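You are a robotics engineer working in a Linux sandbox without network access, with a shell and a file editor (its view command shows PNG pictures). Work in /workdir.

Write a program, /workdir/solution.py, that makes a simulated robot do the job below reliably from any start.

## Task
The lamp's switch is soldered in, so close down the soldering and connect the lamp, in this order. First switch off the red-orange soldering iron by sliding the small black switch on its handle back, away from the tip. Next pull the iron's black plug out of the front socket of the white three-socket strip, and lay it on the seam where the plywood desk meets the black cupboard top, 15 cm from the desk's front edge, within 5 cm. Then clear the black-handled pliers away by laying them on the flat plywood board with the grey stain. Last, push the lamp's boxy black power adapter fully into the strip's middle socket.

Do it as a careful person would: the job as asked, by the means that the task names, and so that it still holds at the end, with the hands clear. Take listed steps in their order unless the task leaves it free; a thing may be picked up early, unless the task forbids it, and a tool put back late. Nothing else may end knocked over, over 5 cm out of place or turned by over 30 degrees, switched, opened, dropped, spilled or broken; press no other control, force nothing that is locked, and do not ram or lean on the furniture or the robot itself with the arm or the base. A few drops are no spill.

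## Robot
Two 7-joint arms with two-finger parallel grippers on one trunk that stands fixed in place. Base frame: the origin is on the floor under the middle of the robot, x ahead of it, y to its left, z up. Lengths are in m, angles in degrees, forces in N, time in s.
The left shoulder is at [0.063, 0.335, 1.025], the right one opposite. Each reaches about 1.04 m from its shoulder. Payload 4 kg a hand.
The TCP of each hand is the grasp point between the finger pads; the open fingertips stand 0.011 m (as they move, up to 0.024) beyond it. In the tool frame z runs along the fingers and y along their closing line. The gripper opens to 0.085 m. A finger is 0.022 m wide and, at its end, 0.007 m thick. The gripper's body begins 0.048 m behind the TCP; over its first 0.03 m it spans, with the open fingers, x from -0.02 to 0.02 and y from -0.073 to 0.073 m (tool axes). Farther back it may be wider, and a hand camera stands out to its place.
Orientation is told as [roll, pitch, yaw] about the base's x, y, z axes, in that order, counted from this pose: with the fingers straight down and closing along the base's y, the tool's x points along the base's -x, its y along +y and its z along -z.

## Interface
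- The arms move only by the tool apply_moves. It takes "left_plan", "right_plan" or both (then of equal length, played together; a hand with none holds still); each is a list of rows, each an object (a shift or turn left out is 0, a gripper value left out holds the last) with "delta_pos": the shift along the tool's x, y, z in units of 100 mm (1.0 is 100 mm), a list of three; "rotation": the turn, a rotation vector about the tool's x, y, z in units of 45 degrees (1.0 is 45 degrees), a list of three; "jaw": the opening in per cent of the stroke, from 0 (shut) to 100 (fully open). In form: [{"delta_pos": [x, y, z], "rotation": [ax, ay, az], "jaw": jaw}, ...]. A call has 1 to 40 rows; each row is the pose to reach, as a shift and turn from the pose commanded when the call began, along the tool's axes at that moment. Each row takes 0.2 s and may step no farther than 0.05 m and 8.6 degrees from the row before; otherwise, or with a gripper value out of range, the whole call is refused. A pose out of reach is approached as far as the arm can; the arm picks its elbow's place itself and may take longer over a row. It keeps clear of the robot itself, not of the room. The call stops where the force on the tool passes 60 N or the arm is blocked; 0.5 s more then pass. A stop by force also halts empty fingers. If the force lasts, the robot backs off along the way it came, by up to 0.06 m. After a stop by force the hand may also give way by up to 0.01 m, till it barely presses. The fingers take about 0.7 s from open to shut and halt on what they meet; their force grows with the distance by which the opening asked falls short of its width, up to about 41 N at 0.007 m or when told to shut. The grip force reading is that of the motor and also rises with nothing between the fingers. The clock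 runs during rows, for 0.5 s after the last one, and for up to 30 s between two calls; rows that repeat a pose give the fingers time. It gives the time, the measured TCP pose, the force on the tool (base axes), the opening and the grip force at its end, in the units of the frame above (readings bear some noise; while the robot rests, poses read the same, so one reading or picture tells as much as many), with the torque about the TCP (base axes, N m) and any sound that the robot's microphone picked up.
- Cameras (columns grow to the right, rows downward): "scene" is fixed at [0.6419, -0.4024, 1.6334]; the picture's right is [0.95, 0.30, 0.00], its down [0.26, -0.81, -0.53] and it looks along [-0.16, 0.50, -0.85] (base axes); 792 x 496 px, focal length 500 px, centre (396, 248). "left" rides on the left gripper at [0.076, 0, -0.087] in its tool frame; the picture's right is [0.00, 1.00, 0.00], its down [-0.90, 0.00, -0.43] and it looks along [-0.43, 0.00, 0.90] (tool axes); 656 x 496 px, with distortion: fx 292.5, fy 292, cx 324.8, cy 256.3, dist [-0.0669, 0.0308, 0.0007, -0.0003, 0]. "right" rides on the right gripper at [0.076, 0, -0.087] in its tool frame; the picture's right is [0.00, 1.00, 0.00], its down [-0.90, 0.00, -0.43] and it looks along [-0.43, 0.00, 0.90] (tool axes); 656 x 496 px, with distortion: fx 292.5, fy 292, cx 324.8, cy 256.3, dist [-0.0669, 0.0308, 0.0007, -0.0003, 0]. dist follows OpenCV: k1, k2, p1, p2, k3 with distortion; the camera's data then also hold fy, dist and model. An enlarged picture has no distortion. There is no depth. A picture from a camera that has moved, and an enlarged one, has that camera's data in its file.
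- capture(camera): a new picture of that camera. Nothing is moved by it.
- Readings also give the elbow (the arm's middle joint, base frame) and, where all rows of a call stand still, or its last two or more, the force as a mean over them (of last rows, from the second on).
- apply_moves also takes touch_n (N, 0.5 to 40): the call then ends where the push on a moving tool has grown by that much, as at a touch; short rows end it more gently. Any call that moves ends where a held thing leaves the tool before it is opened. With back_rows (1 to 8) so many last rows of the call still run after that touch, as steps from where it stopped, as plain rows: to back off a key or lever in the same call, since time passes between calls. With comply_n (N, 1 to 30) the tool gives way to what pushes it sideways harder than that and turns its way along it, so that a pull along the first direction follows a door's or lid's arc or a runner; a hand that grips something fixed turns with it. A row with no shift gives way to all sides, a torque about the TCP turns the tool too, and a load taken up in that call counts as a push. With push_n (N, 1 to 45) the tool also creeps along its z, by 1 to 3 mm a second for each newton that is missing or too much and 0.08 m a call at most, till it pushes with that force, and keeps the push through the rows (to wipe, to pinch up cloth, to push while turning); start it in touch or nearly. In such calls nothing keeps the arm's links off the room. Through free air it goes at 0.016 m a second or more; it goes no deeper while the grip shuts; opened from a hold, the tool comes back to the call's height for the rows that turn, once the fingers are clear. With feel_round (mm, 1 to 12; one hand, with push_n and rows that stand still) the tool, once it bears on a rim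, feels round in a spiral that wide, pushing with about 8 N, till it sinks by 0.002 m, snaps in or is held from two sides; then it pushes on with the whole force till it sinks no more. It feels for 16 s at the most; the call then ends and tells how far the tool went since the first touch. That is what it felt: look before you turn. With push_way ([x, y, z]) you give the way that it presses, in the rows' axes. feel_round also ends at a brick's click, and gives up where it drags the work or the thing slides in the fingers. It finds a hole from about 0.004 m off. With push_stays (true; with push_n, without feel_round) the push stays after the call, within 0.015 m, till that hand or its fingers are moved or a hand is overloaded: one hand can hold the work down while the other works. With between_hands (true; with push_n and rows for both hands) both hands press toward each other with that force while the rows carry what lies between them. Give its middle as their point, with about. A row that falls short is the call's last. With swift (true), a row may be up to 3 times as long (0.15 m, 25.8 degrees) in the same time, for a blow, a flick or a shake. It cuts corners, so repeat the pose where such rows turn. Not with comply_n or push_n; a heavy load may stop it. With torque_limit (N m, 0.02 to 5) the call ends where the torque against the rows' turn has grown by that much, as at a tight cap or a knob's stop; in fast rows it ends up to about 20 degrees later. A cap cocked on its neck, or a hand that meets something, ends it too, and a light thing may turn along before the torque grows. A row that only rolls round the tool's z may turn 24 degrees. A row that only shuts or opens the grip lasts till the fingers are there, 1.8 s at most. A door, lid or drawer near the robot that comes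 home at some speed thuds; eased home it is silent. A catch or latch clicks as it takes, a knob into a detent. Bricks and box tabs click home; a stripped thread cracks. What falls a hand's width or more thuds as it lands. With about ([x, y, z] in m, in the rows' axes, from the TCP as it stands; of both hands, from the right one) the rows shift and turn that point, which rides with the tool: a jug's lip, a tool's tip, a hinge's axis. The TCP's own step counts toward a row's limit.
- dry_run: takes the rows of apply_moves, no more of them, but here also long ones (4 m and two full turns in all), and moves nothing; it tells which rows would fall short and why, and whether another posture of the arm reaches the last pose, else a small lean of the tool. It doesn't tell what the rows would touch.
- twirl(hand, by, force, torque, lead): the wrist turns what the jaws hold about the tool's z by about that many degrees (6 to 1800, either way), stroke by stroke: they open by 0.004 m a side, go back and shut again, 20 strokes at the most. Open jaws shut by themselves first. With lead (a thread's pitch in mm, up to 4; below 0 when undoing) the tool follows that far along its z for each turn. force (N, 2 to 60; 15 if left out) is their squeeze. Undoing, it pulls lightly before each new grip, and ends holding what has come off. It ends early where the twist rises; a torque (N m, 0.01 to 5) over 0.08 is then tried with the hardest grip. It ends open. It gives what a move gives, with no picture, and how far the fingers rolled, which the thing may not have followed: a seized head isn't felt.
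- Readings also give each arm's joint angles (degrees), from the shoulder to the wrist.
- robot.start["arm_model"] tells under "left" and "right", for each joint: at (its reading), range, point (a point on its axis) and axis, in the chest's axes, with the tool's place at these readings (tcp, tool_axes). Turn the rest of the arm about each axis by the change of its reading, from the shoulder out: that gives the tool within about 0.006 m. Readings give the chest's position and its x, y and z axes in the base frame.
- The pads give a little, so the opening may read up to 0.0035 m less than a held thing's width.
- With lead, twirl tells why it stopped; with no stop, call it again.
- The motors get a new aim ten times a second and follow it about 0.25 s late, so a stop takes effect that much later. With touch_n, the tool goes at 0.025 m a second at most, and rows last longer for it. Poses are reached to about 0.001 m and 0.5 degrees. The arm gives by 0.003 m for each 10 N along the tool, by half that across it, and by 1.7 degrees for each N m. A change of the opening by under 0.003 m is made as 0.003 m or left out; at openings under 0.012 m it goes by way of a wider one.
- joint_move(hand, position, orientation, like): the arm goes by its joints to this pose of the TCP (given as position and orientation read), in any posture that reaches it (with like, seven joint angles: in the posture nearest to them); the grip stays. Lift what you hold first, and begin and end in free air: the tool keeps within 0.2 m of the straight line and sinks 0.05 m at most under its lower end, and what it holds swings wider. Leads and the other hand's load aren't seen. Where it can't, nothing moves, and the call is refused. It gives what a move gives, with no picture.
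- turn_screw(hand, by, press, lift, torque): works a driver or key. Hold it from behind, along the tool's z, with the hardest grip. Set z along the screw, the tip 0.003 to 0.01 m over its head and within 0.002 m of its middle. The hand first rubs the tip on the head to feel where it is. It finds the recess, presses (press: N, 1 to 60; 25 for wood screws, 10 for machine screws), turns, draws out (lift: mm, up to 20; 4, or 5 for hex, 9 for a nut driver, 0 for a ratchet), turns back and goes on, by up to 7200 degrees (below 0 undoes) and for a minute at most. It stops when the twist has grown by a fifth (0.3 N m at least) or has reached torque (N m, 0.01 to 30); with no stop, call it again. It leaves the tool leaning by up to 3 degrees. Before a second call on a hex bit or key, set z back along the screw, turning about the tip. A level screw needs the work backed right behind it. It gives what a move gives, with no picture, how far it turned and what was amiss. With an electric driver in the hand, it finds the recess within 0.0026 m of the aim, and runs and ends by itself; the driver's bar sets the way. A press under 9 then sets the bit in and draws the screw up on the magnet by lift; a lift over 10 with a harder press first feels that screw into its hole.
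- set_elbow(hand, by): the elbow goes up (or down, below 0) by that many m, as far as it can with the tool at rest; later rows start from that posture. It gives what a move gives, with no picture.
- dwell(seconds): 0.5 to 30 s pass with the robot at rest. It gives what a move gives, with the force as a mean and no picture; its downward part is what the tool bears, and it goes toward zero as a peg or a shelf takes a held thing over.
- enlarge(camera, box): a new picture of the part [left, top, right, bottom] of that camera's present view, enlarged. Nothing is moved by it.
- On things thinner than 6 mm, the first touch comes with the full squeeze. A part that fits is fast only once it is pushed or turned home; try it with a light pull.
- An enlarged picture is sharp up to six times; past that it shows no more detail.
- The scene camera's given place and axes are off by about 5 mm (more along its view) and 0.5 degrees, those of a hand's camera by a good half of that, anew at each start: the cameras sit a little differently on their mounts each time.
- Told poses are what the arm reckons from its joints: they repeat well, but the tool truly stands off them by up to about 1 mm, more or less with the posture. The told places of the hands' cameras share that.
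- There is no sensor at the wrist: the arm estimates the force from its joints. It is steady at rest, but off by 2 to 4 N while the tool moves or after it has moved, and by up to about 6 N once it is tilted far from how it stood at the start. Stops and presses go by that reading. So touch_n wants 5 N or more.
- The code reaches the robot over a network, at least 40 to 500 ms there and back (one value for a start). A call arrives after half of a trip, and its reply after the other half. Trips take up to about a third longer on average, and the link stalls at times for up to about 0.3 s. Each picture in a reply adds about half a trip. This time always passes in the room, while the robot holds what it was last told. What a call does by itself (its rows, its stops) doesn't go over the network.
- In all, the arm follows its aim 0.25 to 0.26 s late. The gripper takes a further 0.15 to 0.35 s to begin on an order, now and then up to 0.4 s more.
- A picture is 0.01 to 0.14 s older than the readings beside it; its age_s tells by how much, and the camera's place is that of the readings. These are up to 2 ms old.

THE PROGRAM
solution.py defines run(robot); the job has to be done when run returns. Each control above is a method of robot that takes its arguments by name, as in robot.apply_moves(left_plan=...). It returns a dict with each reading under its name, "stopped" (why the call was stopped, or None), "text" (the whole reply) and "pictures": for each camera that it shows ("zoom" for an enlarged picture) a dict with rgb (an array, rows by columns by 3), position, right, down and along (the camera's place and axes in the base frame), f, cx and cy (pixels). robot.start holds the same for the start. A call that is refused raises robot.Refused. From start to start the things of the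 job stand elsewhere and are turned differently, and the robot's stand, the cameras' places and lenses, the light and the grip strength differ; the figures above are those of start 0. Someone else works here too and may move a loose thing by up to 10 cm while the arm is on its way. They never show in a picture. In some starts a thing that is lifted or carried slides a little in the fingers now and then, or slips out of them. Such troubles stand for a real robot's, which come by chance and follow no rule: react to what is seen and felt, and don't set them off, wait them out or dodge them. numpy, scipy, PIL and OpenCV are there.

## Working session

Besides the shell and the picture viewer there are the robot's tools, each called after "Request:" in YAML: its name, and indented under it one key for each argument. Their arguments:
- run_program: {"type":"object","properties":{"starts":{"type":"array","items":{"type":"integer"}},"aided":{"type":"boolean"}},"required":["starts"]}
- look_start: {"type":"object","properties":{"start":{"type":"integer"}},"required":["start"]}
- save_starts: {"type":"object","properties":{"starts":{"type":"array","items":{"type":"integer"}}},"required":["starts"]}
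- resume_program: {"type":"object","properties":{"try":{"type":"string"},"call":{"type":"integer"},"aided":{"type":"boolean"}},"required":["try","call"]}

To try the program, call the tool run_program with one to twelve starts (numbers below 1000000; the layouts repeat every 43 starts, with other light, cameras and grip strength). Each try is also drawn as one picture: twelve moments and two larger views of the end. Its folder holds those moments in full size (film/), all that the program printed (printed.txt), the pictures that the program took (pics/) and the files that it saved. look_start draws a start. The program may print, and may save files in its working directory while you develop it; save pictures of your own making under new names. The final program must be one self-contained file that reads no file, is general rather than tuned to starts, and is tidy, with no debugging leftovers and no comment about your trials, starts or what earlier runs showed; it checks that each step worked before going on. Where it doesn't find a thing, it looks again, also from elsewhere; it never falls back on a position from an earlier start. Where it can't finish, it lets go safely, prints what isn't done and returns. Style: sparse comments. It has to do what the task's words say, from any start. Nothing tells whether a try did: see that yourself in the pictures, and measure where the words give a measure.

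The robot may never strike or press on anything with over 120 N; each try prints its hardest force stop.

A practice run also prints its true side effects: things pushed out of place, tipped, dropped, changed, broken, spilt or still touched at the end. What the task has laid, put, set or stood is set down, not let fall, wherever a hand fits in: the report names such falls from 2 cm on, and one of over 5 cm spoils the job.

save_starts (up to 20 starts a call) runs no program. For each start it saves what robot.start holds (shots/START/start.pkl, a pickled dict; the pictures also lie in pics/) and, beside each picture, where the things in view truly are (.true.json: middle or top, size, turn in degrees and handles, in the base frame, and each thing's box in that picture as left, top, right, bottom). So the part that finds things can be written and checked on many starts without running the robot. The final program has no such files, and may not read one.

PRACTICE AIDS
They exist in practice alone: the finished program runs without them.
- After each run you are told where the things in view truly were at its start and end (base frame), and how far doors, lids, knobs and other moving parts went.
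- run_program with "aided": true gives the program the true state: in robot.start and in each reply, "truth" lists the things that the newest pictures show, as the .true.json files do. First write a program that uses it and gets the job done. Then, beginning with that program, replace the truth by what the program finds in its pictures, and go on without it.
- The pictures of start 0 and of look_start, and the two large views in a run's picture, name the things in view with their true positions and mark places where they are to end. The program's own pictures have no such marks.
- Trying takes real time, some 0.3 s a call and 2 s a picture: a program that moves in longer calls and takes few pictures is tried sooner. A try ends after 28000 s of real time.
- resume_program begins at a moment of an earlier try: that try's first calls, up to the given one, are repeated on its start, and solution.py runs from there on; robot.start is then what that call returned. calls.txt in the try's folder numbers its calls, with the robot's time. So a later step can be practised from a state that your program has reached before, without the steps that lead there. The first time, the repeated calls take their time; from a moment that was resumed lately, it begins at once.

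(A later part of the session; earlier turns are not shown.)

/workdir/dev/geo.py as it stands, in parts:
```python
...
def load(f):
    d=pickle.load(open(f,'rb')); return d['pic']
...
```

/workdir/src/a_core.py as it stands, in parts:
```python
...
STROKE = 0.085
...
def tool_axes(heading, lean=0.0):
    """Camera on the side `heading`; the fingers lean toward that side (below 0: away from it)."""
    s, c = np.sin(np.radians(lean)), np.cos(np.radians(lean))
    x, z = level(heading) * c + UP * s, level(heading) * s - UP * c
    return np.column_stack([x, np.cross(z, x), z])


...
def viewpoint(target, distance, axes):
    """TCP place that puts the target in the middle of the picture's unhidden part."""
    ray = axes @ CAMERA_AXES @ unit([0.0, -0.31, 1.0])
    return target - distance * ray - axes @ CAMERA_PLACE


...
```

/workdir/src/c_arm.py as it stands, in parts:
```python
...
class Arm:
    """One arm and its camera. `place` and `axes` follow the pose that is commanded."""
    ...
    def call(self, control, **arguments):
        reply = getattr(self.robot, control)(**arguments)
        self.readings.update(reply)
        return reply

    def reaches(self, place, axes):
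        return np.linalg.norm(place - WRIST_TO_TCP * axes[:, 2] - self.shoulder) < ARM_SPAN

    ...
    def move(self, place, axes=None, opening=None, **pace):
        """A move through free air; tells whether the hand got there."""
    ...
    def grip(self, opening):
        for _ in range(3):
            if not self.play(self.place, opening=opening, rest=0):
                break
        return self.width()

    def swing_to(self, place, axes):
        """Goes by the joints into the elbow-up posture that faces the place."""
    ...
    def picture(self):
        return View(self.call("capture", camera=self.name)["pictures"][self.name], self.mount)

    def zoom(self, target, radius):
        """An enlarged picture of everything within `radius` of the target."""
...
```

```bash
cd /workdir && python3 - <<'E'
import pickle
import numpy as np
s=pickle.load(open('shots/6/start.pkl','rb'))
print(s['arm_model']['right'])
print({k:(v if k!='rgb' else v.shape) for k,v in s['pictures']['left'].items()})
for i in range(0,43):
    s=pickle.load(open(f'shots/{i}/start.pkl','rb'))
    print(i,len(s['pictures']),np.round(s['left_position'],2),np.round(s['left_joint angles']).astype(int),np.round(s['right_position'],2),np.round(s['right_joint angles']).astype(int))
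E
```

```text
{'at': [0.02, -28.66, -0.02, 137.49, -0.02, 68.77, 0.0], 'range': [[-175.0, 175.0], [-126.0, 126.0], [-175.0, 175.0], [2.0, 145.0], [-175.0, 175.0], [-117.0, 117.0], [-175.0, 175.0]], 'point': [[0.06, -0.33, -0.1284], [0.06, -0.3354, 0.0], [-0.0409, -0.3418, 0.1846], [-0.1418, -0.3354, 0.3692], [0.0555, -0.3289, 0.3019], [0.1558, -0.3287, 0.2678], [0.1628, -0.3285, 0.1005]], 'axis': [[0.0, 0.0, 1.0], [-0.0003, 1.0, 0.0], [0.4796, 0.0001, -0.8775], [-0.0007, 1.0, -0.0002], [-0.9465, -0.0005, 0.3227], [-0.0006, 1.0, 0.0001], [-0.0419, -0.0001, 0.9991]], 'slides': [False, False, False, False, False, False, False], 'tcp': [0.1687, -0.3285, -0.0415], 'tool_axes': [[0.9991, 0.0005, 0.0419], [0.0005, -1.0, -0.0001], [0.0419, 0.0001, -0.9991]]}
{'position': array([0.2407, 0.3284, 1.0732]), 'right': array([-7.e-04, -1.e+00,  4.e-04]), 'down': array([-9.205e-01,  8.000e-04,  3.907e-01]), 'along': array([-3.907e-01, -1.000e-04, -9.205e-01]), 'f': 292.5, 'cx': 324.8, 'cy': 256.3, 'fy': 292.0, 'dist': array([-0.0669,  0.0308,  0.0007, -0.0003,  0.    ]), 'model': 'radial', 'age_s': 0.024, 'rgb': (496, 656, 3)}
0 3 [0.51 0.4  1.  ] [  28   30   59   89  -26   76 -146] [ 0.38 -0.01  1.02] [ 43  20  -2  86   1  73 134]
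1 3 [0.47 0.27 1.05] [-34  28 -66  86  26  82 147] [ 0.44 -0.13  1.08] [  4  20 -34  79  11  85 142]
2 3 [0.39 0.24 1.09] [-105  -34  -76   92  -33   96 -152] [ 0.5  -0.34  0.98] [-42  40 -73  91  38  78 145]
3 3 [0.52 0.35 1.03] [  33   28   57   83  -24   81 -156] [ 0.38 -0.03  1.06] [ 38  18  -7  84   2  79 135]
4 3 [0.44 0.32 1.09] [  59   20   81   89  -20   88 -158] [ 0.38 -0.02  1.06] [ 42  18  -3  82   1  80 135]
5 3 [0.47 0.27 1.07] [-19  18 -37  85  11  81 162] [ 0.45 -0.07  1.04] [ 21  24 -19  78   8  79 140]
6 3 [0.17 0.33 0.98] [  0 -29   0 138   0  69   0] [ 0.17 -0.33  0.98] [  0 -29   0 138   0  69   0]
7 3 [0.48 0.41 1.06] [  35   25   70   87  -24   85 -144] [ 0.53 -0.12  1.02] [  2  34 -39  72  21  81 141]
8 3 [0.47 0.42 1.09] [  33   22   68   82  -21   89 -146] [ 0.45 -0.08  1.04] [ 21  23 -17  79   7  79 142]
9 3 [0.52 0.34 1.03] [  37   32   67   83  -30   83 -151] [ 0.45 -0.1   1.08] [ 15  21 -22  76   8  85 143]
10 3 [0.17 0.33 0.98] [  0 -29   0 138   0  69   0] [ 0.17 -0.33  0.98] [  0 -29   0 138   0  69   0]
11 3 [0.48 0.36 0.99] [  41   28   67   96  -27   74 -148] [ 0.46 -0.05  0.99] [ 22  28 -21  81  10  73 136]
12 3 [0.44 0.44 1.05] [   7   14   30   92   -7   76 -156] [ 0.37 -0.05  1.04] [ 34  16 -10  89   3  75 136]
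13 3 [0.47 0.27 1.07] [-30  22 -55  84  18  83 154] [ 0.44 -0.12  1.1 ] [  8  20 -32  75  11  88 142]
14 3 [0.37 0.27 1.02] [-110  -45  -68  106  -41   93 -133] [ 0.5  -0.34  1.02] [  42   29   67   89  -27   80 -153]
15 3 [0.46 0.29 1.03] [133 -40  88  94  40  88 133] [ 0.37 -0.05  1.03] [ 35  17  -9  90   3  73 136]
16 3 [0.54 0.53 1.03] [   2   34   46   72  -24   84 -139] [ 0.54 -0.09  1.  ] [  9  36 -33  70  19  78 140]
17 3 [0.5  0.33 1.05] [  37   24   55   85  -20   81 -161] [ 0.37 -0.04  1.06] [ 40  17  -3  84   1  80 136]
18 3 [0.47 0.41 1.09] [  34   23   69   82  -22   89 -146] [ 0.45 -0.07  1.07] [ 23  23 -17  73   7  85 141]
19 3 [0.47 0.27 1.03] [ -8  17 -20  90   6  74 166] [ 0.46 -0.07  1.08] [ 24  24 -16  70   6  87 141]
20 3 [0.39 0.24 1.06] [-106  -36  -76   98  -35   92 -148] [ 0.5  -0.34  0.98] [-42  40 -73  91  38  78 145]
21 3 [0.53 0.34 0.99] [-37  36 -60  85  32  77 154] [ 0.45 -0.1   1.07] [ 16  21 -23  77   8  83 142]
22 3 [0.56 0.5  1.  ] [   7   37   49   72  -28   82 -140] [ 0.37 -0.03  1.03] [ 39  18  -6  88   2  74 135]
23 3 [0.49 0.39 1.  ] [  33   28   62   93  -25   75 -146] [ 0.45 -0.09  1.06] [ 14  23 -26  78  10  81 140]
24 3 [0.43 0.33 1.06] [123 -43  76  95  42  96 133] [ 0.45 -0.08  1.06] [ 22  23 -16  77   6  81 142]
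25 3 [0.49 0.39 1.  ] [  32   28   61   93  -25   74 -147] [ 0.45 -0.09  1.03] [ 12  24 -29  81  12  77 138]
26 3 [0.38 0.26 1.01] [-110  -46  -70  107  -43   92 -133] [ 0.5  -0.34  1.01] [-40  33 -64  88  30  78 153]
27 3 [0.52 0.35 1.06] [  36   30   66   81  -27   86 -151] [ 0.45 -0.11  1.09] [ 13  20 -25  75   8  87 143]
28 3 [0.5  0.46 1.04] [  20   30   62   82  -26   84 -139] [ 0.54 -0.08  0.99] [ 10  37 -32  70  19  78 139]
29 3 [0.54 0.4  1.01] [  26   33   59   82  -28   81 -147] [ 0.45 -0.1   1.06] [ 15  21 -23  80   8  81 142]
30 3 [0.17 0.33 0.98] [  0 -29   0 138   0  69   0] [ 0.17 -0.33  0.98] [  0 -29   0 138   0  69   0]
31 3 [0.52 0.46 1.02] [  18   30   55   82  -25   80 -142] [ 0.46 -0.06  1.09] [ 14  27 -35  69  15  89 134]
32 3 [0.53 0.53 1.02] [   2   33   46   75  -24   81 -137] [ 0.45 -0.09  1.1 ] [ 19  22 -20  71   7  88 142]
33 3 [0.54 0.32 1.  ] [-28  35 -51  81  27  77 156] [ 0.45 -0.11  1.09] [ 12  20 -26  76   9  85 143]
34 3 [0.47 0.42 1.04] [  37   28   76   91  -28   83 -138] [ 0.45 -0.08  1.05] [ 19  24 -21  78   8  80 140]
35 3 [0.45 0.31 1.05] [-48  30 -80  92  30  83 146] [ 0.45 -0.07  1.09] [ 23  24 -18  70   7  87 141]
36 3 [0.52 0.43 1.09] [  15   25   47   72  -18   90 -152] [ 0.44 -0.12  1.09] [  7  20 -31  77  10  86 143]
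37 3 [0.47 0.41 1.09] [  24   18   50   82  -14   86 -154] [ 0.46 -0.05  1.02] [ 28  26 -11  79   5  76 141]
38 3 [0.48 0.4  1.04] [  16   19   36   88  -11   77 -160] [ 0.38 -0.03  1.01] [ 40  20  -5  90   2  71 134]
39 3 [0.5  0.42 1.  ] [  21   27   50   90  -21   73 -148] [ 0.37 -0.05  1.07] [ 36  16  -8  83   2  81 136]
40 3 [0.5  0.38 1.  ] [  24   24   44   91  -17   72 -157] [ 0.45 -0.09  1.08] [ 21  21 -16  74   6  86 143]
41 3 [0.51 0.37 1.02] [  30   27   54   88  -22   77 -154] [ 0.54 -0.08  1.01] [ 14  36 -27  66  16  82 141]
42 3 [0.47 0.27 1.08] [-16  17 -32  83   9  82 163] [ 0.45 -0.07  1.06] [ 23  24 -16  76   6  82 141]
```

```bash
cd /workdir && cat > dev/rec.py <<'E'

# ---- dev: record every picture
import pickle, os
_N = [0]
_TAG = ['']
_old_call = Arm.call
def _call(self, control, **a):
    r = _old_call(self, control, **a)
    if control in ('capture', 'enlarge'):
        for k, p in r['pictures'].items():
            name = f"v{_N[0]:03d}_{_TAG[0]}_{self.name if a.get('camera') != 'scene' else 'scene'}{'z' if k == 'zoom' else ''}"
            state = {k: v for k, v in self.readings.items() if k not in ('pictures', 'lenses', 'arm_model', 'text')}
            pickle.dump(dict(pic=p, state=state, mount=self.mount, desk=globals().get('_DESK')), open(name + '.pkl', 'wb'))
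            _N[0] += 1
    elif control != 'dry_run':
        R = self.readings; n = self.name
        print('   ', control, n, R[n + '_position'], R[n + '_orientation'], 'F', R[n + '_force'], 'w', R[n + '_grip_width'], 'j', np.round(R[n + '_joint angles']).astype(int).tolist(), (r['stopped'] or '')[:70])
    return r
Arm.call = _call
E
cat > dev/sv1.py <<'E'

def run(robot):
    readings = dict(robot.start, lenses=robot.start["pictures"])
    L, R = Arm(robot, "left", readings), Arm(robot, "right", readings)
    axes = tool_axes(0, 12)
    T = {}
    def upd():
        for t in readings.get('truth', []): T[t['name']] = t
    upd()
    for arm in (R, L):
        print(arm.swing_to(np.array([0.42, 0.22 * arm.side, 1.13]), axes))
        arm.grip(STROKE)
    _TAG[0] = 'ov'
    for arm in (R, L):
        arm.picture(); upd()
        print(arm.move(np.array([0.58, 0.22 * arm.side, 1.13]), axes))
        arm.picture(); upd()
        arm.move(np.array([0.35, 0.30 * arm.side, 1.10]), axes)
    L.call('capture', camera='scene'); upd()
    def look(arm, tag, p, radius, heading=0, lean=0, dist=0.30):
        _TAG[0] = tag
        p = np.array(p)
        while not arm.reaches(viewpoint(p, dist, tool_axes(heading, lean)), tool_axes(heading, lean)): lean += 5
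        ax = tool_axes(heading, lean)
        print(tag, lean, arm.move(viewpoint(p, dist, ax), ax))
        arm.picture(); arm.zoom(p, radius); upd()
    c = lambda n: np.array(T[n]['centre'])
    look(R, 'pliers', c('flat-nose pliers'), 0.11)
    look(R, 'board', c('plywood offcut'), 0.13, 30)
    look(R, 'iron', c('soldering iron switch') + [0, 0.04, 0], 0.07)
    R.move(np.array([0.35, -0.3, 1.1]), axes)
    look(L, 'iron', c('soldering iron switch') + [0, 0.04, 0], 0.07)
    look(L, 'adapter', c('lamp power adapter'), 0.06)
    look(L, 'strip', c('socket') - [0.045, 0, 0], 0.09)
    look(L, 'seam', c('socket') - [0.22, 0.08, 0.03], 0.12)
E
cat src/a_core.py src/c_arm.py dev/rec.py dev/sv1.py > solution.py
```

```text
(no output)
```

Request:
run_program:
  starts: [2,6,14,15,24,3,4,7,11,13,16,26]
  aided: true

```text
start 2: the program ran to its end; ended at 48 s after 36 calls; force stops 0; side effects: none; picture: runs/011_start2/film.png
truly, at the start (base frame, m): soldering iron switch middle [0.518, -0.054, 0.784], slid to 0.007 (shut 0.0, open 0.007); soldering iron plug middle [0.705, 0.26, 0.783], turned -180.0 degrees; flat-nose pliers middle [0.624, -0.299, 0.756], turned -90.0 degrees; plywood offcut middle [0.78, 0.02, 0.759], turned -90.0 degrees; lamp power adapter middle [0.566, 0.225, 0.77], turned -58.0 degrees; socket middle [0.795, 0.26, 0.776], turned 180.0 degrees; wired switch rocker middle [0.492, -0.229, 0.765], turned to -8.0 degrees (shut -8.0, open 8.0); wired rocker switch middle [0.498, -0.222, 0.759], turned -36.0 degrees; pliers handle middle [0.618, -0.36, 0.755], turned to 41.0 degrees (shut 0.0, open 44.0); switch feed wire middle [0.487, -0.223, 0.741]; switch wire middle [0.535, -0.194, 0.755]; lamp return wire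 middle [0.533, -0.189, 0.754]; twisted wire joint middle [0.483, -0.188, 0.751], turned 134.0 degrees; threaded heat-shrink sleeve middle [0.479, -0.224, 0.732], turned 165.0 degrees; threaded heat-shrink sleeve middle [0.559, -0.189, 0.757], turned -147.0 degrees; supply return wire middle [0.481, -0.207, 0.737]
truly, at the end (base frame, m): soldering iron switch middle [0.518, -0.054, 0.784], slid to 0.007 (shut 0.0, open 0.007); soldering iron plug middle [0.705, 0.26, 0.783], turned -180.0 degrees; flat-nose pliers middle [0.624, -0.299, 0.756], turned -90.0 degrees; plywood offcut middle [0.78, 0.02, 0.759], turned -90.0 degrees; lamp power adapter middle [0.566, 0.225, 0.77], turned -58.0 degrees; socket middle [0.795, 0.26, 0.776], turned 180.0 degrees; soldering iron middle [0.52, -0.039, 0.766], turned -96.0 degrees; soldering iron cord middle [0.626, 0.386, 0.757]; solder wire middle [0.61, -0.034, 0.751]; solder spool middle [0.624, -0.093, 0.763], turned -20.0 degrees; wired switch rocker middle [0.492, -0.229, 0.765], turned to -8.0 degrees (shut -8.0, open 8.0); wired rocker switch middle [0.498, -0.222, 0.759], turned -36.0 degrees; supply lead middle [0.492, 0.011, 0.615]; supply return wire middle [0.481, -0.207, 0.737]; threaded heat-shrink sleeve middle [0.479, -0.224, 0.732], turned 165.0 degrees; switch wire middle [0.535, -0.194, 0.755]
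truly, parts that move: soldering iron switch slides from 0 (shut) to 7 (open) mm: 7 at the start, 7 to 7 on the way, 7 at the end; wired switch rocker turns from -8 (shut) to 8 (open) degrees: -8 at the start, -8 to -8 on the way, -8 at the end; pliers handle turns from 0 (shut) to 44 (open) degrees: 41 at the start, 41 to 41 on the way, 41 at the end; heat gun switch slides from 0 (shut) to 9 (open) mm: 0 at the start, 0 to 0 on the way, 0 at the end; pine drawer slides from 0 (shut) to 360 (open) mm: 0 at the start, 0 to 0 on the way, 0 at the end
    joint_move right [0.4197, -0.2198, 1.1302] [0.2, 12.2, -179.9] F [-1.4, 0.2, -0.7] w 0.0853 j [-2, 1, -23, 92, 5, 76, -21] 
True
    apply_moves right [0.4198, -0.2199, 1.13] [0.2, 12.2, -179.9] F [-1.3, 0.3, -0.7] w 0.0853 j [-2, 1, -23, 92, 5, 76, -21] 
    joint_move left [0.4194, 0.2199, 1.1303] [-0.2, 12.0, 179.9] F [-1.6, 0.6, -0.2] w 0.0853 j [-5, 1, -25, 92, 5, 76, -21] 
True
    apply_moves left [0.4193, 0.2199, 1.1303] [-0.2, 12.0, 179.9] F [-1.3, 0.5, 0.1] w 0.0853 j [-5, 1, -25, 92, 5, 76, -21] 
    apply_moves right [0.5807, -0.2205, 1.1287] [-0.2, 11.9, -179.9] F [-2.7, 0.5, -1.9] w 0.0853 j [1, 23, -20, 65, 12, 82, -20] 
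True
    apply_moves right [0.3499, -0.3004, 1.0998] [-0.3, 12.0, -180.0] F [-0.6, 0.8, -1.7] w 0.0853 j [-12, -12, -14, 108, -3, 72, -2] 
    apply_moves left [0.4257, 0.2197, 1.1319] [-0.1, 12.3, 179.9] F [-1.9, 0.7, -0.2] w 0.0853 j [-4, 2, -25, 91, 5, 76, -21] stopped in row 2 (left hand): the arm was blocked; the commanded pose 
False
    apply_moves left [0.4235, 0.222, 1.1296] [-0.1, 12.3, 179.9] F [-2.1, 0.0, -0.1] w 0.0853 j [-5, 1, -25, 92, 5, 76, -21] stopped in row 2 (left hand): the arm was blocked (upper arm on someth
    apply_moves right [0.591, -0.2975, 0.9658] [-0.2, 0.1, -180.0] F [-1.5, 0.3, -1.5] w 0.0853 j [-4, 35, -13, 74, 8, 72, -9] 
pliers 0 True
    apply_moves right [0.7047, -0.0215, 0.9545] [-0.2, 15.1, -150.0] F [-2.1, 0.3, -1.1] w 0.0853 j [18, 51, -18, 47, 14, 68, -2] 
    apply_moves right [0.7057, -0.0235, 0.9522] [-0.2, 15.1, -150.1] F [-1.8, 0.8, -0.1] w 0.0853 j [18, 52, -18, 47, 14, 68, -1] 
board 15 True
    apply_moves right [0.4852, -0.0136, 0.9935] [-0.2, 0.2, -180.0] F [-0.2, -1.0, -1.6] w 0.0853 j [29, 33, -14, 72, 8, 76, -42] 
iron 0 True
    apply_moves right [0.3503, -0.2995, 1.0996] [-0.3, 11.9, 179.8] F [0.2, -0.4, -0.9] w 0.0853 j [6, -12, -1, 108, 1, 72, -7] 
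    apply_moves left [0.4843, -0.0144, 0.9934] [0.0, 0.2, 179.9] F [-0.1, -0.2, -0.1] w 0.0853 j [25, 37, -27, 67, 17, 79, -50] 
iron 0 True
    apply_moves left [0.5327, 0.2259, 0.9797] [0.1, 0.2, 179.9] F [-1.4, 0.4, 1.5] w 0.0853 j [-6, 30, -29, 83, 15, 70, -25] 
adapter 0 True
    apply_moves left [0.7165, 0.2602, 0.9859] [0.0, 0.1, 179.9] F [-0.5, -0.1, 0.8] w 0.0853 j [1, 57, -22, 28, 19, 97, -11] 
strip 0 True
    apply_moves left [0.5415, 0.1802, 0.956] [0.0, 0.3, 179.9] F [-0.3, -0.9, 0.3] w 0.0853 j [1, 33, -27, 82, 16, 68, -30] 
seam 0 True

start 6: the program ran to its end; ended at 36 s after 35 calls; force stops 0; side effects: none; picture: runs/011_start6/film.png
truly, at the start (base frame, m): soldering iron switch middle [0.468, -0.054, 0.784], slid to 0.007 (shut 0.0, open 0.007); soldering iron plug middle [0.655, 0.26, 0.783], turned -180.0 degrees; flat-nose pliers middle [0.574, -0.299, 0.756], turned -90.0 degrees; plywood offcut middle [0.73, 0.02, 0.759], turned -90.0 degrees; lamp power adapter middle [0.516, 0.225, 0.77], turned -58.0 degrees; socket middle [0.745, 0.26, 0.776], turned 180.0 degrees; wired rocker switch middle [0.448, -0.222, 0.759], turned -36.0 degrees; switch wire middle [0.485, -0.194, 0.755]; lamp return wire middle [0.483, -0.189, 0.754]; threaded heat-shrink sleeve middle [0.509, -0.189, 0.757], turned -147.0 degrees; wooden stick middle [0.51, -0.49, 0.752], turned -76.0 degrees
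truly, at the end (base frame, m): soldering iron switch middle [0.468, -0.054, 0.784], slid to 0.007 (shut 0.0, open 0.007); soldering iron plug middle [0.655, 0.26, 0.783], turned -180.0 degrees; flat-nose pliers middle [0.574, -0.299, 0.756], turned -90.0 degrees; plywood offcut middle [0.73, 0.02, 0.759], turned -90.0 degrees; lamp power adapter middle [0.516, 0.225, 0.77], turned -58.0 degrees; socket middle [0.745, 0.26, 0.776], turned 180.0 degrees; soldering iron middle [0.47, -0.039, 0.766], turned -96.0 degrees; soldering iron cord middle [0.576, 0.386, 0.757]; solder wire middle [0.56, -0.034, 0.751]; solder spool middle [0.574, -0.093, 0.763], turned -20.0 degrees; wired switch rocker middle [0.442, -0.229, 0.765], turned to -8.0 degrees (shut -8.0, open 8.0); wired rocker switch middle [0.448, -0.222, 0.759], turned -36.0 degrees; twisted wire joint middle [0.433, -0.188, 0.751], turned 134.0 degrees; supply return wire middle [0.431, -0.207, 0.737]; threaded heat-shrink sleeve middle [0.429, -0.224, 0.732], turned 165.0 degrees; switch wire middle [0.485, -0.194, 0.755]
truly, parts that move: soldering iron switch slides from 0 (shut) to 7 (open) mm: 7 at the start, 7 to 7 on the way, 7 at the end; pliers handle turns from 0 (shut) to 44 (open) degrees: 41 at the start, 41 to 41 on the way, 41 at the end; wired switch rocker turns from -8 (shut) to 8 (open) degrees: -8 at the start, -8 to -8 on the way, -8 at the end; heat gun switch slides from 0 (shut) to 9 (open) mm: 0 at the start, 0 to 0 on the way, 0 at the end
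    joint_move right [0.4198, -0.2198, 1.1299] [0.2, 11.7, 180.0] F [-0.7, -0.1, 0.0] w 0.0851 j [4, 1, -17, 91, 5, 77, -21] 
True
    apply_moves right [0.4198, -0.2198, 1.1301] [0.1, 11.8, 179.9] F [-0.6, 0.1, 0.1] w 0.0851 j [4, 1, -17, 91, 5, 77, -21] 
    joint_move left [0.42, 0.2198, 1.1298] [-0.2, 12.1, 179.7] F [-1.7, -0.8, 0.1] w 0.0851 j [4, 1, -17, 92, 5, 76, -21] 
True
    apply_moves left [0.4197, 0.2201, 1.1298] [-0.1, 12.1, 179.7] F [-1.6, -0.9, -0.1] w 0.0851 j [4, 1, -17, 92, 5, 76, -21] 
    apply_moves right [0.5801, -0.2199, 1.1301] [0.1, 12.2, 180.0] F [-1.7, -0.8, -1.0] w 0.0851 j [2, 23, -18, 65, 11, 82, -19] 
True
    apply_moves right [0.3503, -0.3004, 1.0989] [-0.1, 12.3, 179.9] F [1.1, 0.8, 0.2] w 0.0851 j [-9, -12, -12, 108, -2, 71, -3] 
    apply_moves left [0.5798, 0.2208, 1.1299] [0.3, 11.9, -179.6] F [-0.2, -0.7, -0.2] w 0.0851 j [2, 23, -18, 65, 11, 82, -19] 
True
    apply_moves left [0.493, 0.2502, 1.1181] [0.4, 11.9, -179.6] F [-0.5, -1.7, 0.7] w 0.0851 j [-4, 10, -19, 84, 6, 75, -16] stopped in row 4 (left hand): the arm was blocked; the commanded pose 
    apply_moves right [0.5424, -0.2997, 0.9647] [-0.3, 0.2, 180.0] F [0.8, -0.3, -1.8] w 0.0851 j [-5, 28, -12, 86, 6, 67, -9] 
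pliers 0 True
    apply_moves right [0.672, -0.0147, 0.9604] [0.0, 10.3, -150.1] F [0.3, 0.4, -0.4] w 0.0851 j [21, 51, -17, 46, 14, 75, -3] 
board 10 True
    apply_moves right [0.4363, -0.0145, 0.9937] [-0.3, 0.2, -179.8] F [-0.2, 0.1, -0.3] w 0.0851 j [31, 28, -14, 81, 7, 72, -45] 
iron 0 True
    apply_moves right [0.3504, -0.3007, 1.0994] [-0.1, 12.2, 179.8] F [-0.6, -0.1, 0.1] w 0.0851 j [8, -12, 1, 108, 2, 72, -8] 
    apply_moves left [0.4352, -0.0137, 0.9942] [-0.2, 0.1, 180.0] F [0.8, -0.2, 0.8] w 0.0851 j [29, 32, -23, 76, 12, 75, -52] 
iron 0 True
    apply_moves left [0.4831, 0.2256, 0.9796] [-0.1, 0.1, -180.0] F [0.2, -1.2, 1.9] w 0.0851 j [-1, 22, -21, 93, 9, 66, -22] 
adapter 0 True
    apply_moves left [0.6667, 0.26, 0.9857] [-0.2, 0.0, 180.0] F [-0.1, -0.1, 1.2] w 0.0851 j [0, 46, -17, 50, 12, 86, -13] 
strip 0 True
    apply_moves left [0.4916, 0.1806, 0.9561] [-0.2, 0.2, 180.0] F [0.2, -1.7, 0.8] w 0.0851 j [5, 26, -21, 92, 10, 64, -28] 
seam 0 True

start 14: the program ran to its end; ended at 49 s after 35 calls; force stops 0; side effects: none; picture: runs/011_start14/film.png
truly, at the start (base frame, m): soldering iron switch middle [0.468, -0.054, 0.784], slid to 0.007 (shut 0.0, open 0.007); soldering iron plug middle [0.655, 0.26, 0.783], turned -180.0 degrees; flat-nose pliers middle [0.574, -0.299, 0.756], turned -90.0 degrees; plywood offcut middle [0.73, 0.02, 0.759], turned -90.0 degrees; lamp power adapter middle [0.516, 0.225, 0.77], turned -58.0 degrees; socket middle [0.745, 0.26, 0.776], turned 180.0 degrees; pliers handle middle [0.568, -0.36, 0.755], turned to 41.0 degrees (shut 0.0, open 44.0); wired switch rocker middle [0.442, -0.229, 0.765], turned to -8.0 degrees (shut -8.0, open 8.0); wired rocker switch middle [0.448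, -0.222, 0.759], turned -36.0 degrees; switch wire middle [0.485, -0.194, 0.755]; threaded heat-shrink sleeve middle [0.509, -0.189, 0.757], turned -147.0 degrees; lamp return wire middle [0.483, -0.189, 0.754]; threaded heat-shrink sleeve middle [0.505, -0.185, 0.753], turned -164.0 degrees; wooden stick middle [0.51, -0.49, 0.752], turned -76.0 degrees; lamp lead fork middle [0.527, -0.171, 0.756], turned -131.0 degrees; twisted wire joint middle [0.433, -0.188, 0.751], turned 134.0 degrees
truly, at the end (base frame, m): soldering iron switch middle [0.468, -0.054, 0.784], slid to 0.007 (shut 0.0, open 0.007); soldering iron plug middle [0.655, 0.26, 0.783], turned -180.0 degrees; flat-nose pliers middle [0.574, -0.299, 0.756], turned -90.0 degrees; plywood offcut middle [0.73, 0.02, 0.759], turned -90.0 degrees; lamp power adapter middle [0.516, 0.225, 0.77], turned -58.0 degrees; socket middle [0.745, 0.26, 0.776], turned 180.0 degrees; soldering iron middle [0.47, -0.039, 0.766], turned -96.0 degrees; soldering iron cord middle [0.576, 0.386, 0.757]; solder wire middle [0.56, -0.034, 0.751]; solder spool middle [0.574, -0.093, 0.763], turned -20.0 degrees; wired switch rocker middle [0.442, -0.229, 0.765], turned to -8.0 degrees (shut -8.0, open 8.0); wired rocker switch middle [0.448, -0.222, 0.759], turned -36.0 degrees; twisted wire joint middle [0.433, -0.188, 0.751], turned 134.0 degrees; supply return wire middle [0.431, -0.207, 0.737]; threaded heat-shrink sleeve middle [0.429, -0.224, 0.732], turned 165.0 degrees; switch wire middle [0.485, -0.194, 0.755]
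truly, parts that move: soldering iron switch slides from 0 (shut) to 7 (open) mm: 7 at the start, 7 to 7 on the way, 7 at the end; pliers handle turns from 0 (shut) to 44 (open) degrees: 41 at the start, 41 to 41 on the way, 41 at the end; wired switch rocker turns from -8 (shut) to 8 (open) degrees: -8 at the start, -8 to -8 on the way, -8 at the end; heat gun switch slides from 0 (shut) to 9 (open) mm: 0 at the start, 0 to 0 on the way, 0 at the end
    joint_move right [0.4195, -0.2206, 1.1296] [-0.2, 11.9, 179.9] F [-0.1, 0.1, -0.7] w 0.0851 j [22, 0, 2, 92, 4, 76, -21] 
True
    apply_moves right [0.4196, -0.2206, 1.1295] [-0.2, 11.9, 179.8] F [-0.1, 0.0, -0.6] w 0.0851 j [22, 0, 2, 92, 4, 76, -21] 
    joint_move left [0.4202, 0.2202, 1.1306] [0.0, 11.8, -179.8] F [-0.7, -0.3, 0.3] w 0.0851 j [0, 1, -21, 91, 5, 77, -21] 
True
    apply_moves left [0.4201, 0.2202, 1.1306] [0.0, 11.8, -179.7] F [-0.7, -0.3, 0.2] w 0.0851 j [0, 1, -21, 91, 5, 77, -21] 
    apply_moves right [0.5806, -0.219, 1.1301] [0.3, 12.1, 180.0] F [-1.7, 1.4, -1.4] w 0.0851 j [17, 22, 5, 65, 1, 81, -12] 
True
    apply_moves right [0.3501, -0.2993, 1.1002] [0.2, 12.3, 179.9] F [-0.3, 0.3, -0.7] w 0.0851 j [14, -12, 5, 108, 3, 72, -10] 
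    apply_moves left [0.5803, 0.2194, 1.1298] [0.0, 12.0, 179.7] F [-0.8, -0.6, 0.3] w 0.0851 j [3, 23, -18, 65, 11, 82, -19] 
True
    apply_moves left [0.4861, 0.2511, 1.1168] [0.0, 12.1, 179.8] F [0.5, 0.2, 1.1] w 0.0851 j [-3, 9, -18, 86, 6, 74, -15] stopped in row 5 (left hand): the arm was blocked (upper arm on someth
    apply_moves right [0.542, -0.2994, 0.9657] [0.0, 0.0, 180.0] F [-0.9, -0.5, 0.8] w 0.0851 j [9, 27, 8, 86, -4, 67, 0] 
pliers 0 True
    apply_moves right [0.6713, -0.0139, 0.9593] [0.1, 10.0, -150.1] F [-1.6, -0.2, -0.5] w 0.0851 j [27, 50, 0, 46, 0, 74, 3] 
board 10 True
    apply_moves right [0.4366, -0.0139, 0.9933] [0.3, 0.2, 180.0] F [-0.5, -0.4, -0.3] w 0.0851 j [43, 27, 5, 81, -2, 72, -38] 
iron 0 True
    apply_moves right [0.3513, -0.2992, 1.0998] [0.2, 12.0, -179.8] F [-1.5, 0.9, -1.5] w 0.0851 j [32, -13, 18, 108, 7, 72, -15] 
    apply_moves left [0.4347, -0.0138, 0.9939] [-0.1, 0.1, -180.0] F [0.1, 0.4, 1.2] w 0.0851 j [29, 32, -23, 76, 12, 75, -52] 
iron 0 True
    apply_moves left [0.4835, 0.2253, 0.9803] [0.0, 0.2, -179.9] F [-0.3, 0.5, 0.5] w 0.0851 j [-2, 22, -22, 93, 9, 66, -22] 
adapter 0 True
    apply_moves left [0.6672, 0.2596, 0.9854] [-0.1, 0.1, -180.0] F [1.1, 0.2, -0.4] w 0.0851 j [0, 46, -17, 49, 12, 86, -13] 
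strip 0 True
    apply_moves left [0.4918, 0.1802, 0.9558] [-0.1, 0.2, -180.0] F [0.2, 1.0, 1.3] w 0.0851 j [5, 26, -21, 92, 10, 64, -28] 
seam 0 True

start 15: the program ran to its end; ended at 55 s after 35 calls; force stops 0; side effects: none; picture: runs/011_start15/film.png
truly, at the start (base frame, m): soldering iron switch middle [0.418, -0.004, 0.784], slid to 0.007 (shut 0.0, open 0.007); soldering iron plug middle [0.605, 0.31, 0.783], turned -180.0 degrees; flat-nose pliers middle [0.524, -0.249, 0.756], turned -90.0 degrees; plywood offcut middle [0.68, 0.07, 0.759], turned -90.0 degrees; lamp power adapter middle [0.466, 0.275, 0.77], turned -58.0 degrees; socket middle [0.695, 0.31, 0.776], turned 180.0 degrees; soldering iron middle [0.42, 0.011, 0.766], turned -96.0 degrees; wired switch rocker middle [0.392, -0.179, 0.765], turned to -8.0 degrees (shut -8.0, open 8.0); lamp return wire middle [0.433, -0.139, 0.754]; switch wire middle [0.435, -0.144, 0.755]; wired rocker switch middle [0.398, -0.172, 0.759], turned -36.0 degrees; threaded heat-shrink sleeve middle [0.459, -0.139, 0.757], turned -147.0 degrees; threaded heat-shrink sleeve middle [0.455, -0.135, 0.753], turned -164.0 degrees; lamp lead fork middle [0.477, -0.121, 0.756], turned -131.0 degrees; solder spool middle [0.524, -0.043, 0.763], turned -20.0 degrees; supply return wire middle [0.381, -0.157, 0.737]
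truly, at the end (base frame, m): soldering iron switch middle [0.418, -0.004, 0.784], slid to 0.007 (shut 0.0, open 0.007); soldering iron plug middle [0.605, 0.31, 0.783], turned -180.0 degrees; flat-nose pliers middle [0.524, -0.249, 0.756], turned -90.0 degrees; plywood offcut middle [0.68, 0.07, 0.759], turned -90.0 degrees; lamp power adapter middle [0.466, 0.275, 0.77], turned -58.0 degrees; socket middle [0.695, 0.31, 0.776], turned 180.0 degrees; soldering iron middle [0.42, 0.011, 0.766], turned -96.0 degrees; soldering iron cord middle [0.526, 0.436, 0.757]; solder wire middle [0.51, 0.016, 0.751]; solder spool middle [0.524, -0.043, 0.763], turned -20.0 degrees; wired switch rocker middle [0.392, -0.179, 0.765], turned to -8.0 degrees (shut -8.0, open 8.0); wired rocker switch middle [0.398, -0.172, 0.759], turned -36.0 degrees; pliers handle middle [0.518, -0.31, 0.755], turned to 41.0 degrees (shut 0.0, open 44.0); supply lead middle [0.392, 0.061, 0.615]; twisted wire joint middle [0.383, -0.138, 0.751], turned 134.0 degrees; heat gun plug middle [0.785, 0.31, 0.783], turned 180.0 degrees
truly, parts that move: soldering iron switch slides from 0 (shut) to 7 (open) mm: 7 at the start, 7 to 7 on the way, 7 at the end; wired switch rocker turns from -8 (shut) to 8 (open) degrees: -8 at the start, -8 to -8 on the way, -8 at the end; pliers handle turns from 0 (shut) to 44 (open) degrees: 41 at the start, 41 to 41 on the way, 41 at the end; heat gun switch slides from 0 (shut) to 9 (open) mm: 0 at the start, 0 to 0 on the way, 0 at the end
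    joint_move right [0.42, -0.2202, 1.1304] [0.0, 12.1, -179.9] F [-1.3, -0.4, -0.6] w 0.0852 j [14, 0, -6, 92, 4, 76, -21] 
True
    apply_moves right [0.42, -0.2201, 1.1304] [0.0, 12.0, -179.8] F [-1.2, -0.6, -0.8] w 0.0852 j [14, 0, -6, 92, 4, 76, -21] 
    joint_move left [0.4611, 0.2868, 1.0854] [-5.5, -4.2, 19.1] F [0.4, -0.3, -1.3] w 0.0852 j [124, -36, 80, 92, 37, 87, 118] stopped (left hand): the arm was blocked (upper arm on something outsi
False
    apply_moves left [0.4611, 0.2868, 1.0854] [-5.5, -4.3, 19.1] F [0.4, -0.1, -1.4] w 0.0852 j [124, -36, 80, 92, 37, 87, 118] 
    apply_moves right [0.5806, -0.2199, 1.1294] [0.0, 11.9, -179.8] F [1.3, -0.7, -1.0] w 0.0852 j [11, 22, -3, 65, 4, 82, -14] 
True
    apply_moves right [0.3496, -0.2998, 1.1003] [0.0, 12.2, -179.9] F [-0.3, 1.1, -0.9] w 0.0852 j [6, -12, -1, 108, 1, 72, -7] 
    apply_moves left [0.58, 0.2201, 1.13] [-0.2, 12.2, 180.0] F [0.2, 1.2, 0.0] w 0.0852 j [164, -26, 133, 67, 24, 84, -26] 
True
    apply_moves left [0.35, 0.2997, 1.1002] [0.0, 12.0, 179.9] F [0.1, -0.7, -0.1] w 0.0852 j [133, 18, 147, 109, -13, 75, 16] 
    apply_moves right [0.4912, -0.2482, 0.9654] [0.0, 0.0, 179.9] F [0.0, 0.7, -2.1] w 0.0852 j [9, 22, -3, 94, 1, 64, -12] 
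pliers 0 True
    apply_moves right [0.6352, 0.0456, 0.9653] [-0.2, 4.9, -150.1] F [0.1, 0.7, -1.1] w 0.0852 j [31, 56, -8, 33, 7, 87, -6] 
board 5 True
    apply_moves right [0.3844, 0.036, 0.9937] [0.0, -0.1, -179.8] F [-0.4, 0.9, -2.4] w 0.0852 j [45, 27, -5, 81, 2, 72, -50] 
iron 0 True
    apply_moves right [0.3499, -0.3002, 1.1001] [-0.1, 12.0, -179.9] F [0.2, -1.5, -1.4] w 0.0852 j [22, -12, 12, 108, 5, 72, -12] 
    apply_moves left [0.3848, 0.0358, 0.9932] [-0.2, 0.1, -179.8] F [-0.3, -2.9, 1.1] w 0.0852 j [86, 32, 69, 93, -30, 77, -12] 
iron 0 True
    apply_moves left [0.4333, 0.2754, 0.98] [0.0, 0.0, -179.9] F [-0.1, -2.4, -0.9] w 0.0852 j [59, 24, 71, 106, -24, 68, 19] 
adapter 0 True
    apply_moves left [0.617, 0.3096, 0.9859] [0.0, 0.0, -180.0] F [1.5, -0.2, 0.4] w 0.0852 j [29, 45, 58, 67, -37, 86, 23] 
strip 0 True
    apply_moves left [0.4416, 0.2304, 0.9555] [0.0, 0.1, -179.9] F [1.1, -1.3, -0.9] w 0.0852 j [62, 28, 68, 105, -28, 66, 16] 
seam 0 True

start 24: the program ran to its end; ended at 52 s after 35 calls; force stops 0; side effects: none; picture: runs/011_start24/film.png
truly, at the start (base frame, m): soldering iron switch middle [0.418, 0.046, 0.784], slid to 0.007 (shut 0.0, open 0.007); soldering iron plug middle [0.605, 0.36, 0.783], turned 180.0 degrees; flat-nose pliers middle [0.523, -0.199, 0.756], turned -90.0 degrees; plywood offcut middle [0.68, 0.12, 0.759], turned -90.0 degrees; lamp power adapter middle [0.466, 0.325, 0.77], turned -58.0 degrees; socket middle [0.695, 0.36, 0.776], turned 180.0 degrees; threaded heat-shrink sleeve middle [0.459, -0.09, 0.757], turned -147.0 degrees; lamp lead fork middle [0.477, -0.071, 0.756], turned -131.0 degrees; switch wire middle [0.435, -0.094, 0.755]; wired switch rocker middle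 [0.392, -0.129, 0.765], turned to -8.0 degrees (shut -8.0, open 8.0); lamp return wire middle [0.433, -0.089, 0.754]; threaded heat-shrink sleeve middle [0.455, -0.086, 0.753], turned -164.0 degrees; wired rocker switch middle [0.398, -0.122, 0.759], turned -36.0 degrees; twisted wire joint middle [0.383, -0.088, 0.751], turned 134.0 degrees; solder spool middle [0.524, 0.007, 0.763], turned -20.0 degrees; loose heat-shrink sleeve middle [0.563, -0.056, 0.752], turned -18.0 degrees
truly, at the end (base frame, m): soldering iron switch middle [0.418, 0.046, 0.784], slid to 0.007 (shut 0.0, open 0.007); soldering iron plug middle [0.605, 0.36, 0.783], turned 180.0 degrees; flat-nose pliers middle [0.523, -0.199, 0.756], turned -90.0 degrees; plywood offcut middle [0.68, 0.12, 0.759], turned -90.0 degrees; lamp power adapter middle [0.466, 0.325, 0.77], turned -58.0 degrees; socket middle [0.695, 0.36, 0.776], turned 180.0 degrees; soldering iron middle [0.42, 0.061, 0.766], turned -96.0 degrees; soldering iron cord middle [0.526, 0.486, 0.757]; solder wire middle [0.51, 0.066, 0.751]; solder spool middle [0.524, 0.007, 0.763], turned -20.0 degrees; wooden stick middle [0.46, -0.39, 0.752], turned -76.0 degrees; wired switch rocker middle [0.392, -0.129, 0.765], turned to -8.0 degrees (shut -8.0, open 8.0); wired rocker switch middle [0.398, -0.122, 0.759], turned -36.0 degrees; supply lead middle [0.392, 0.11, 0.615]; pliers handle middle [0.518, -0.26, 0.755], turned to 41.0 degrees (shut 0.0, open 44.0); heat gun plug middle [0.785, 0.36, 0.783], turned 180.0 degrees
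truly, parts that move: soldering iron switch slides from 0 (shut) to 7 (open) mm: 7 at the start, 7 to 7 on the way, 7 at the end; wired switch rocker turns from -8 (shut) to 8 (open) degrees: -8 at the start, -8 to -8 on the way, -8 at the end; pliers handle turns from 0 (shut) to 44 (open) degrees: 41 at the start, 41 to 41 on the way, 41 at the end; spare switch rocker turns from -8 (shut) to 8 (open) degrees: -8 at the start, -8 to -8 on the way, -8 at the end; heat gun switch slides from 0 (shut) to 9 (open) mm: 0 at the start, 0 to 0 on the way, 0 at the end
    joint_move right [0.42, -0.2202, 1.1297] [0.0, 12.2, 179.9] F [0.1, 0.4, 0.3] w 0.0851 j [13, 0, -7, 92, 4, 76, -21] 
True
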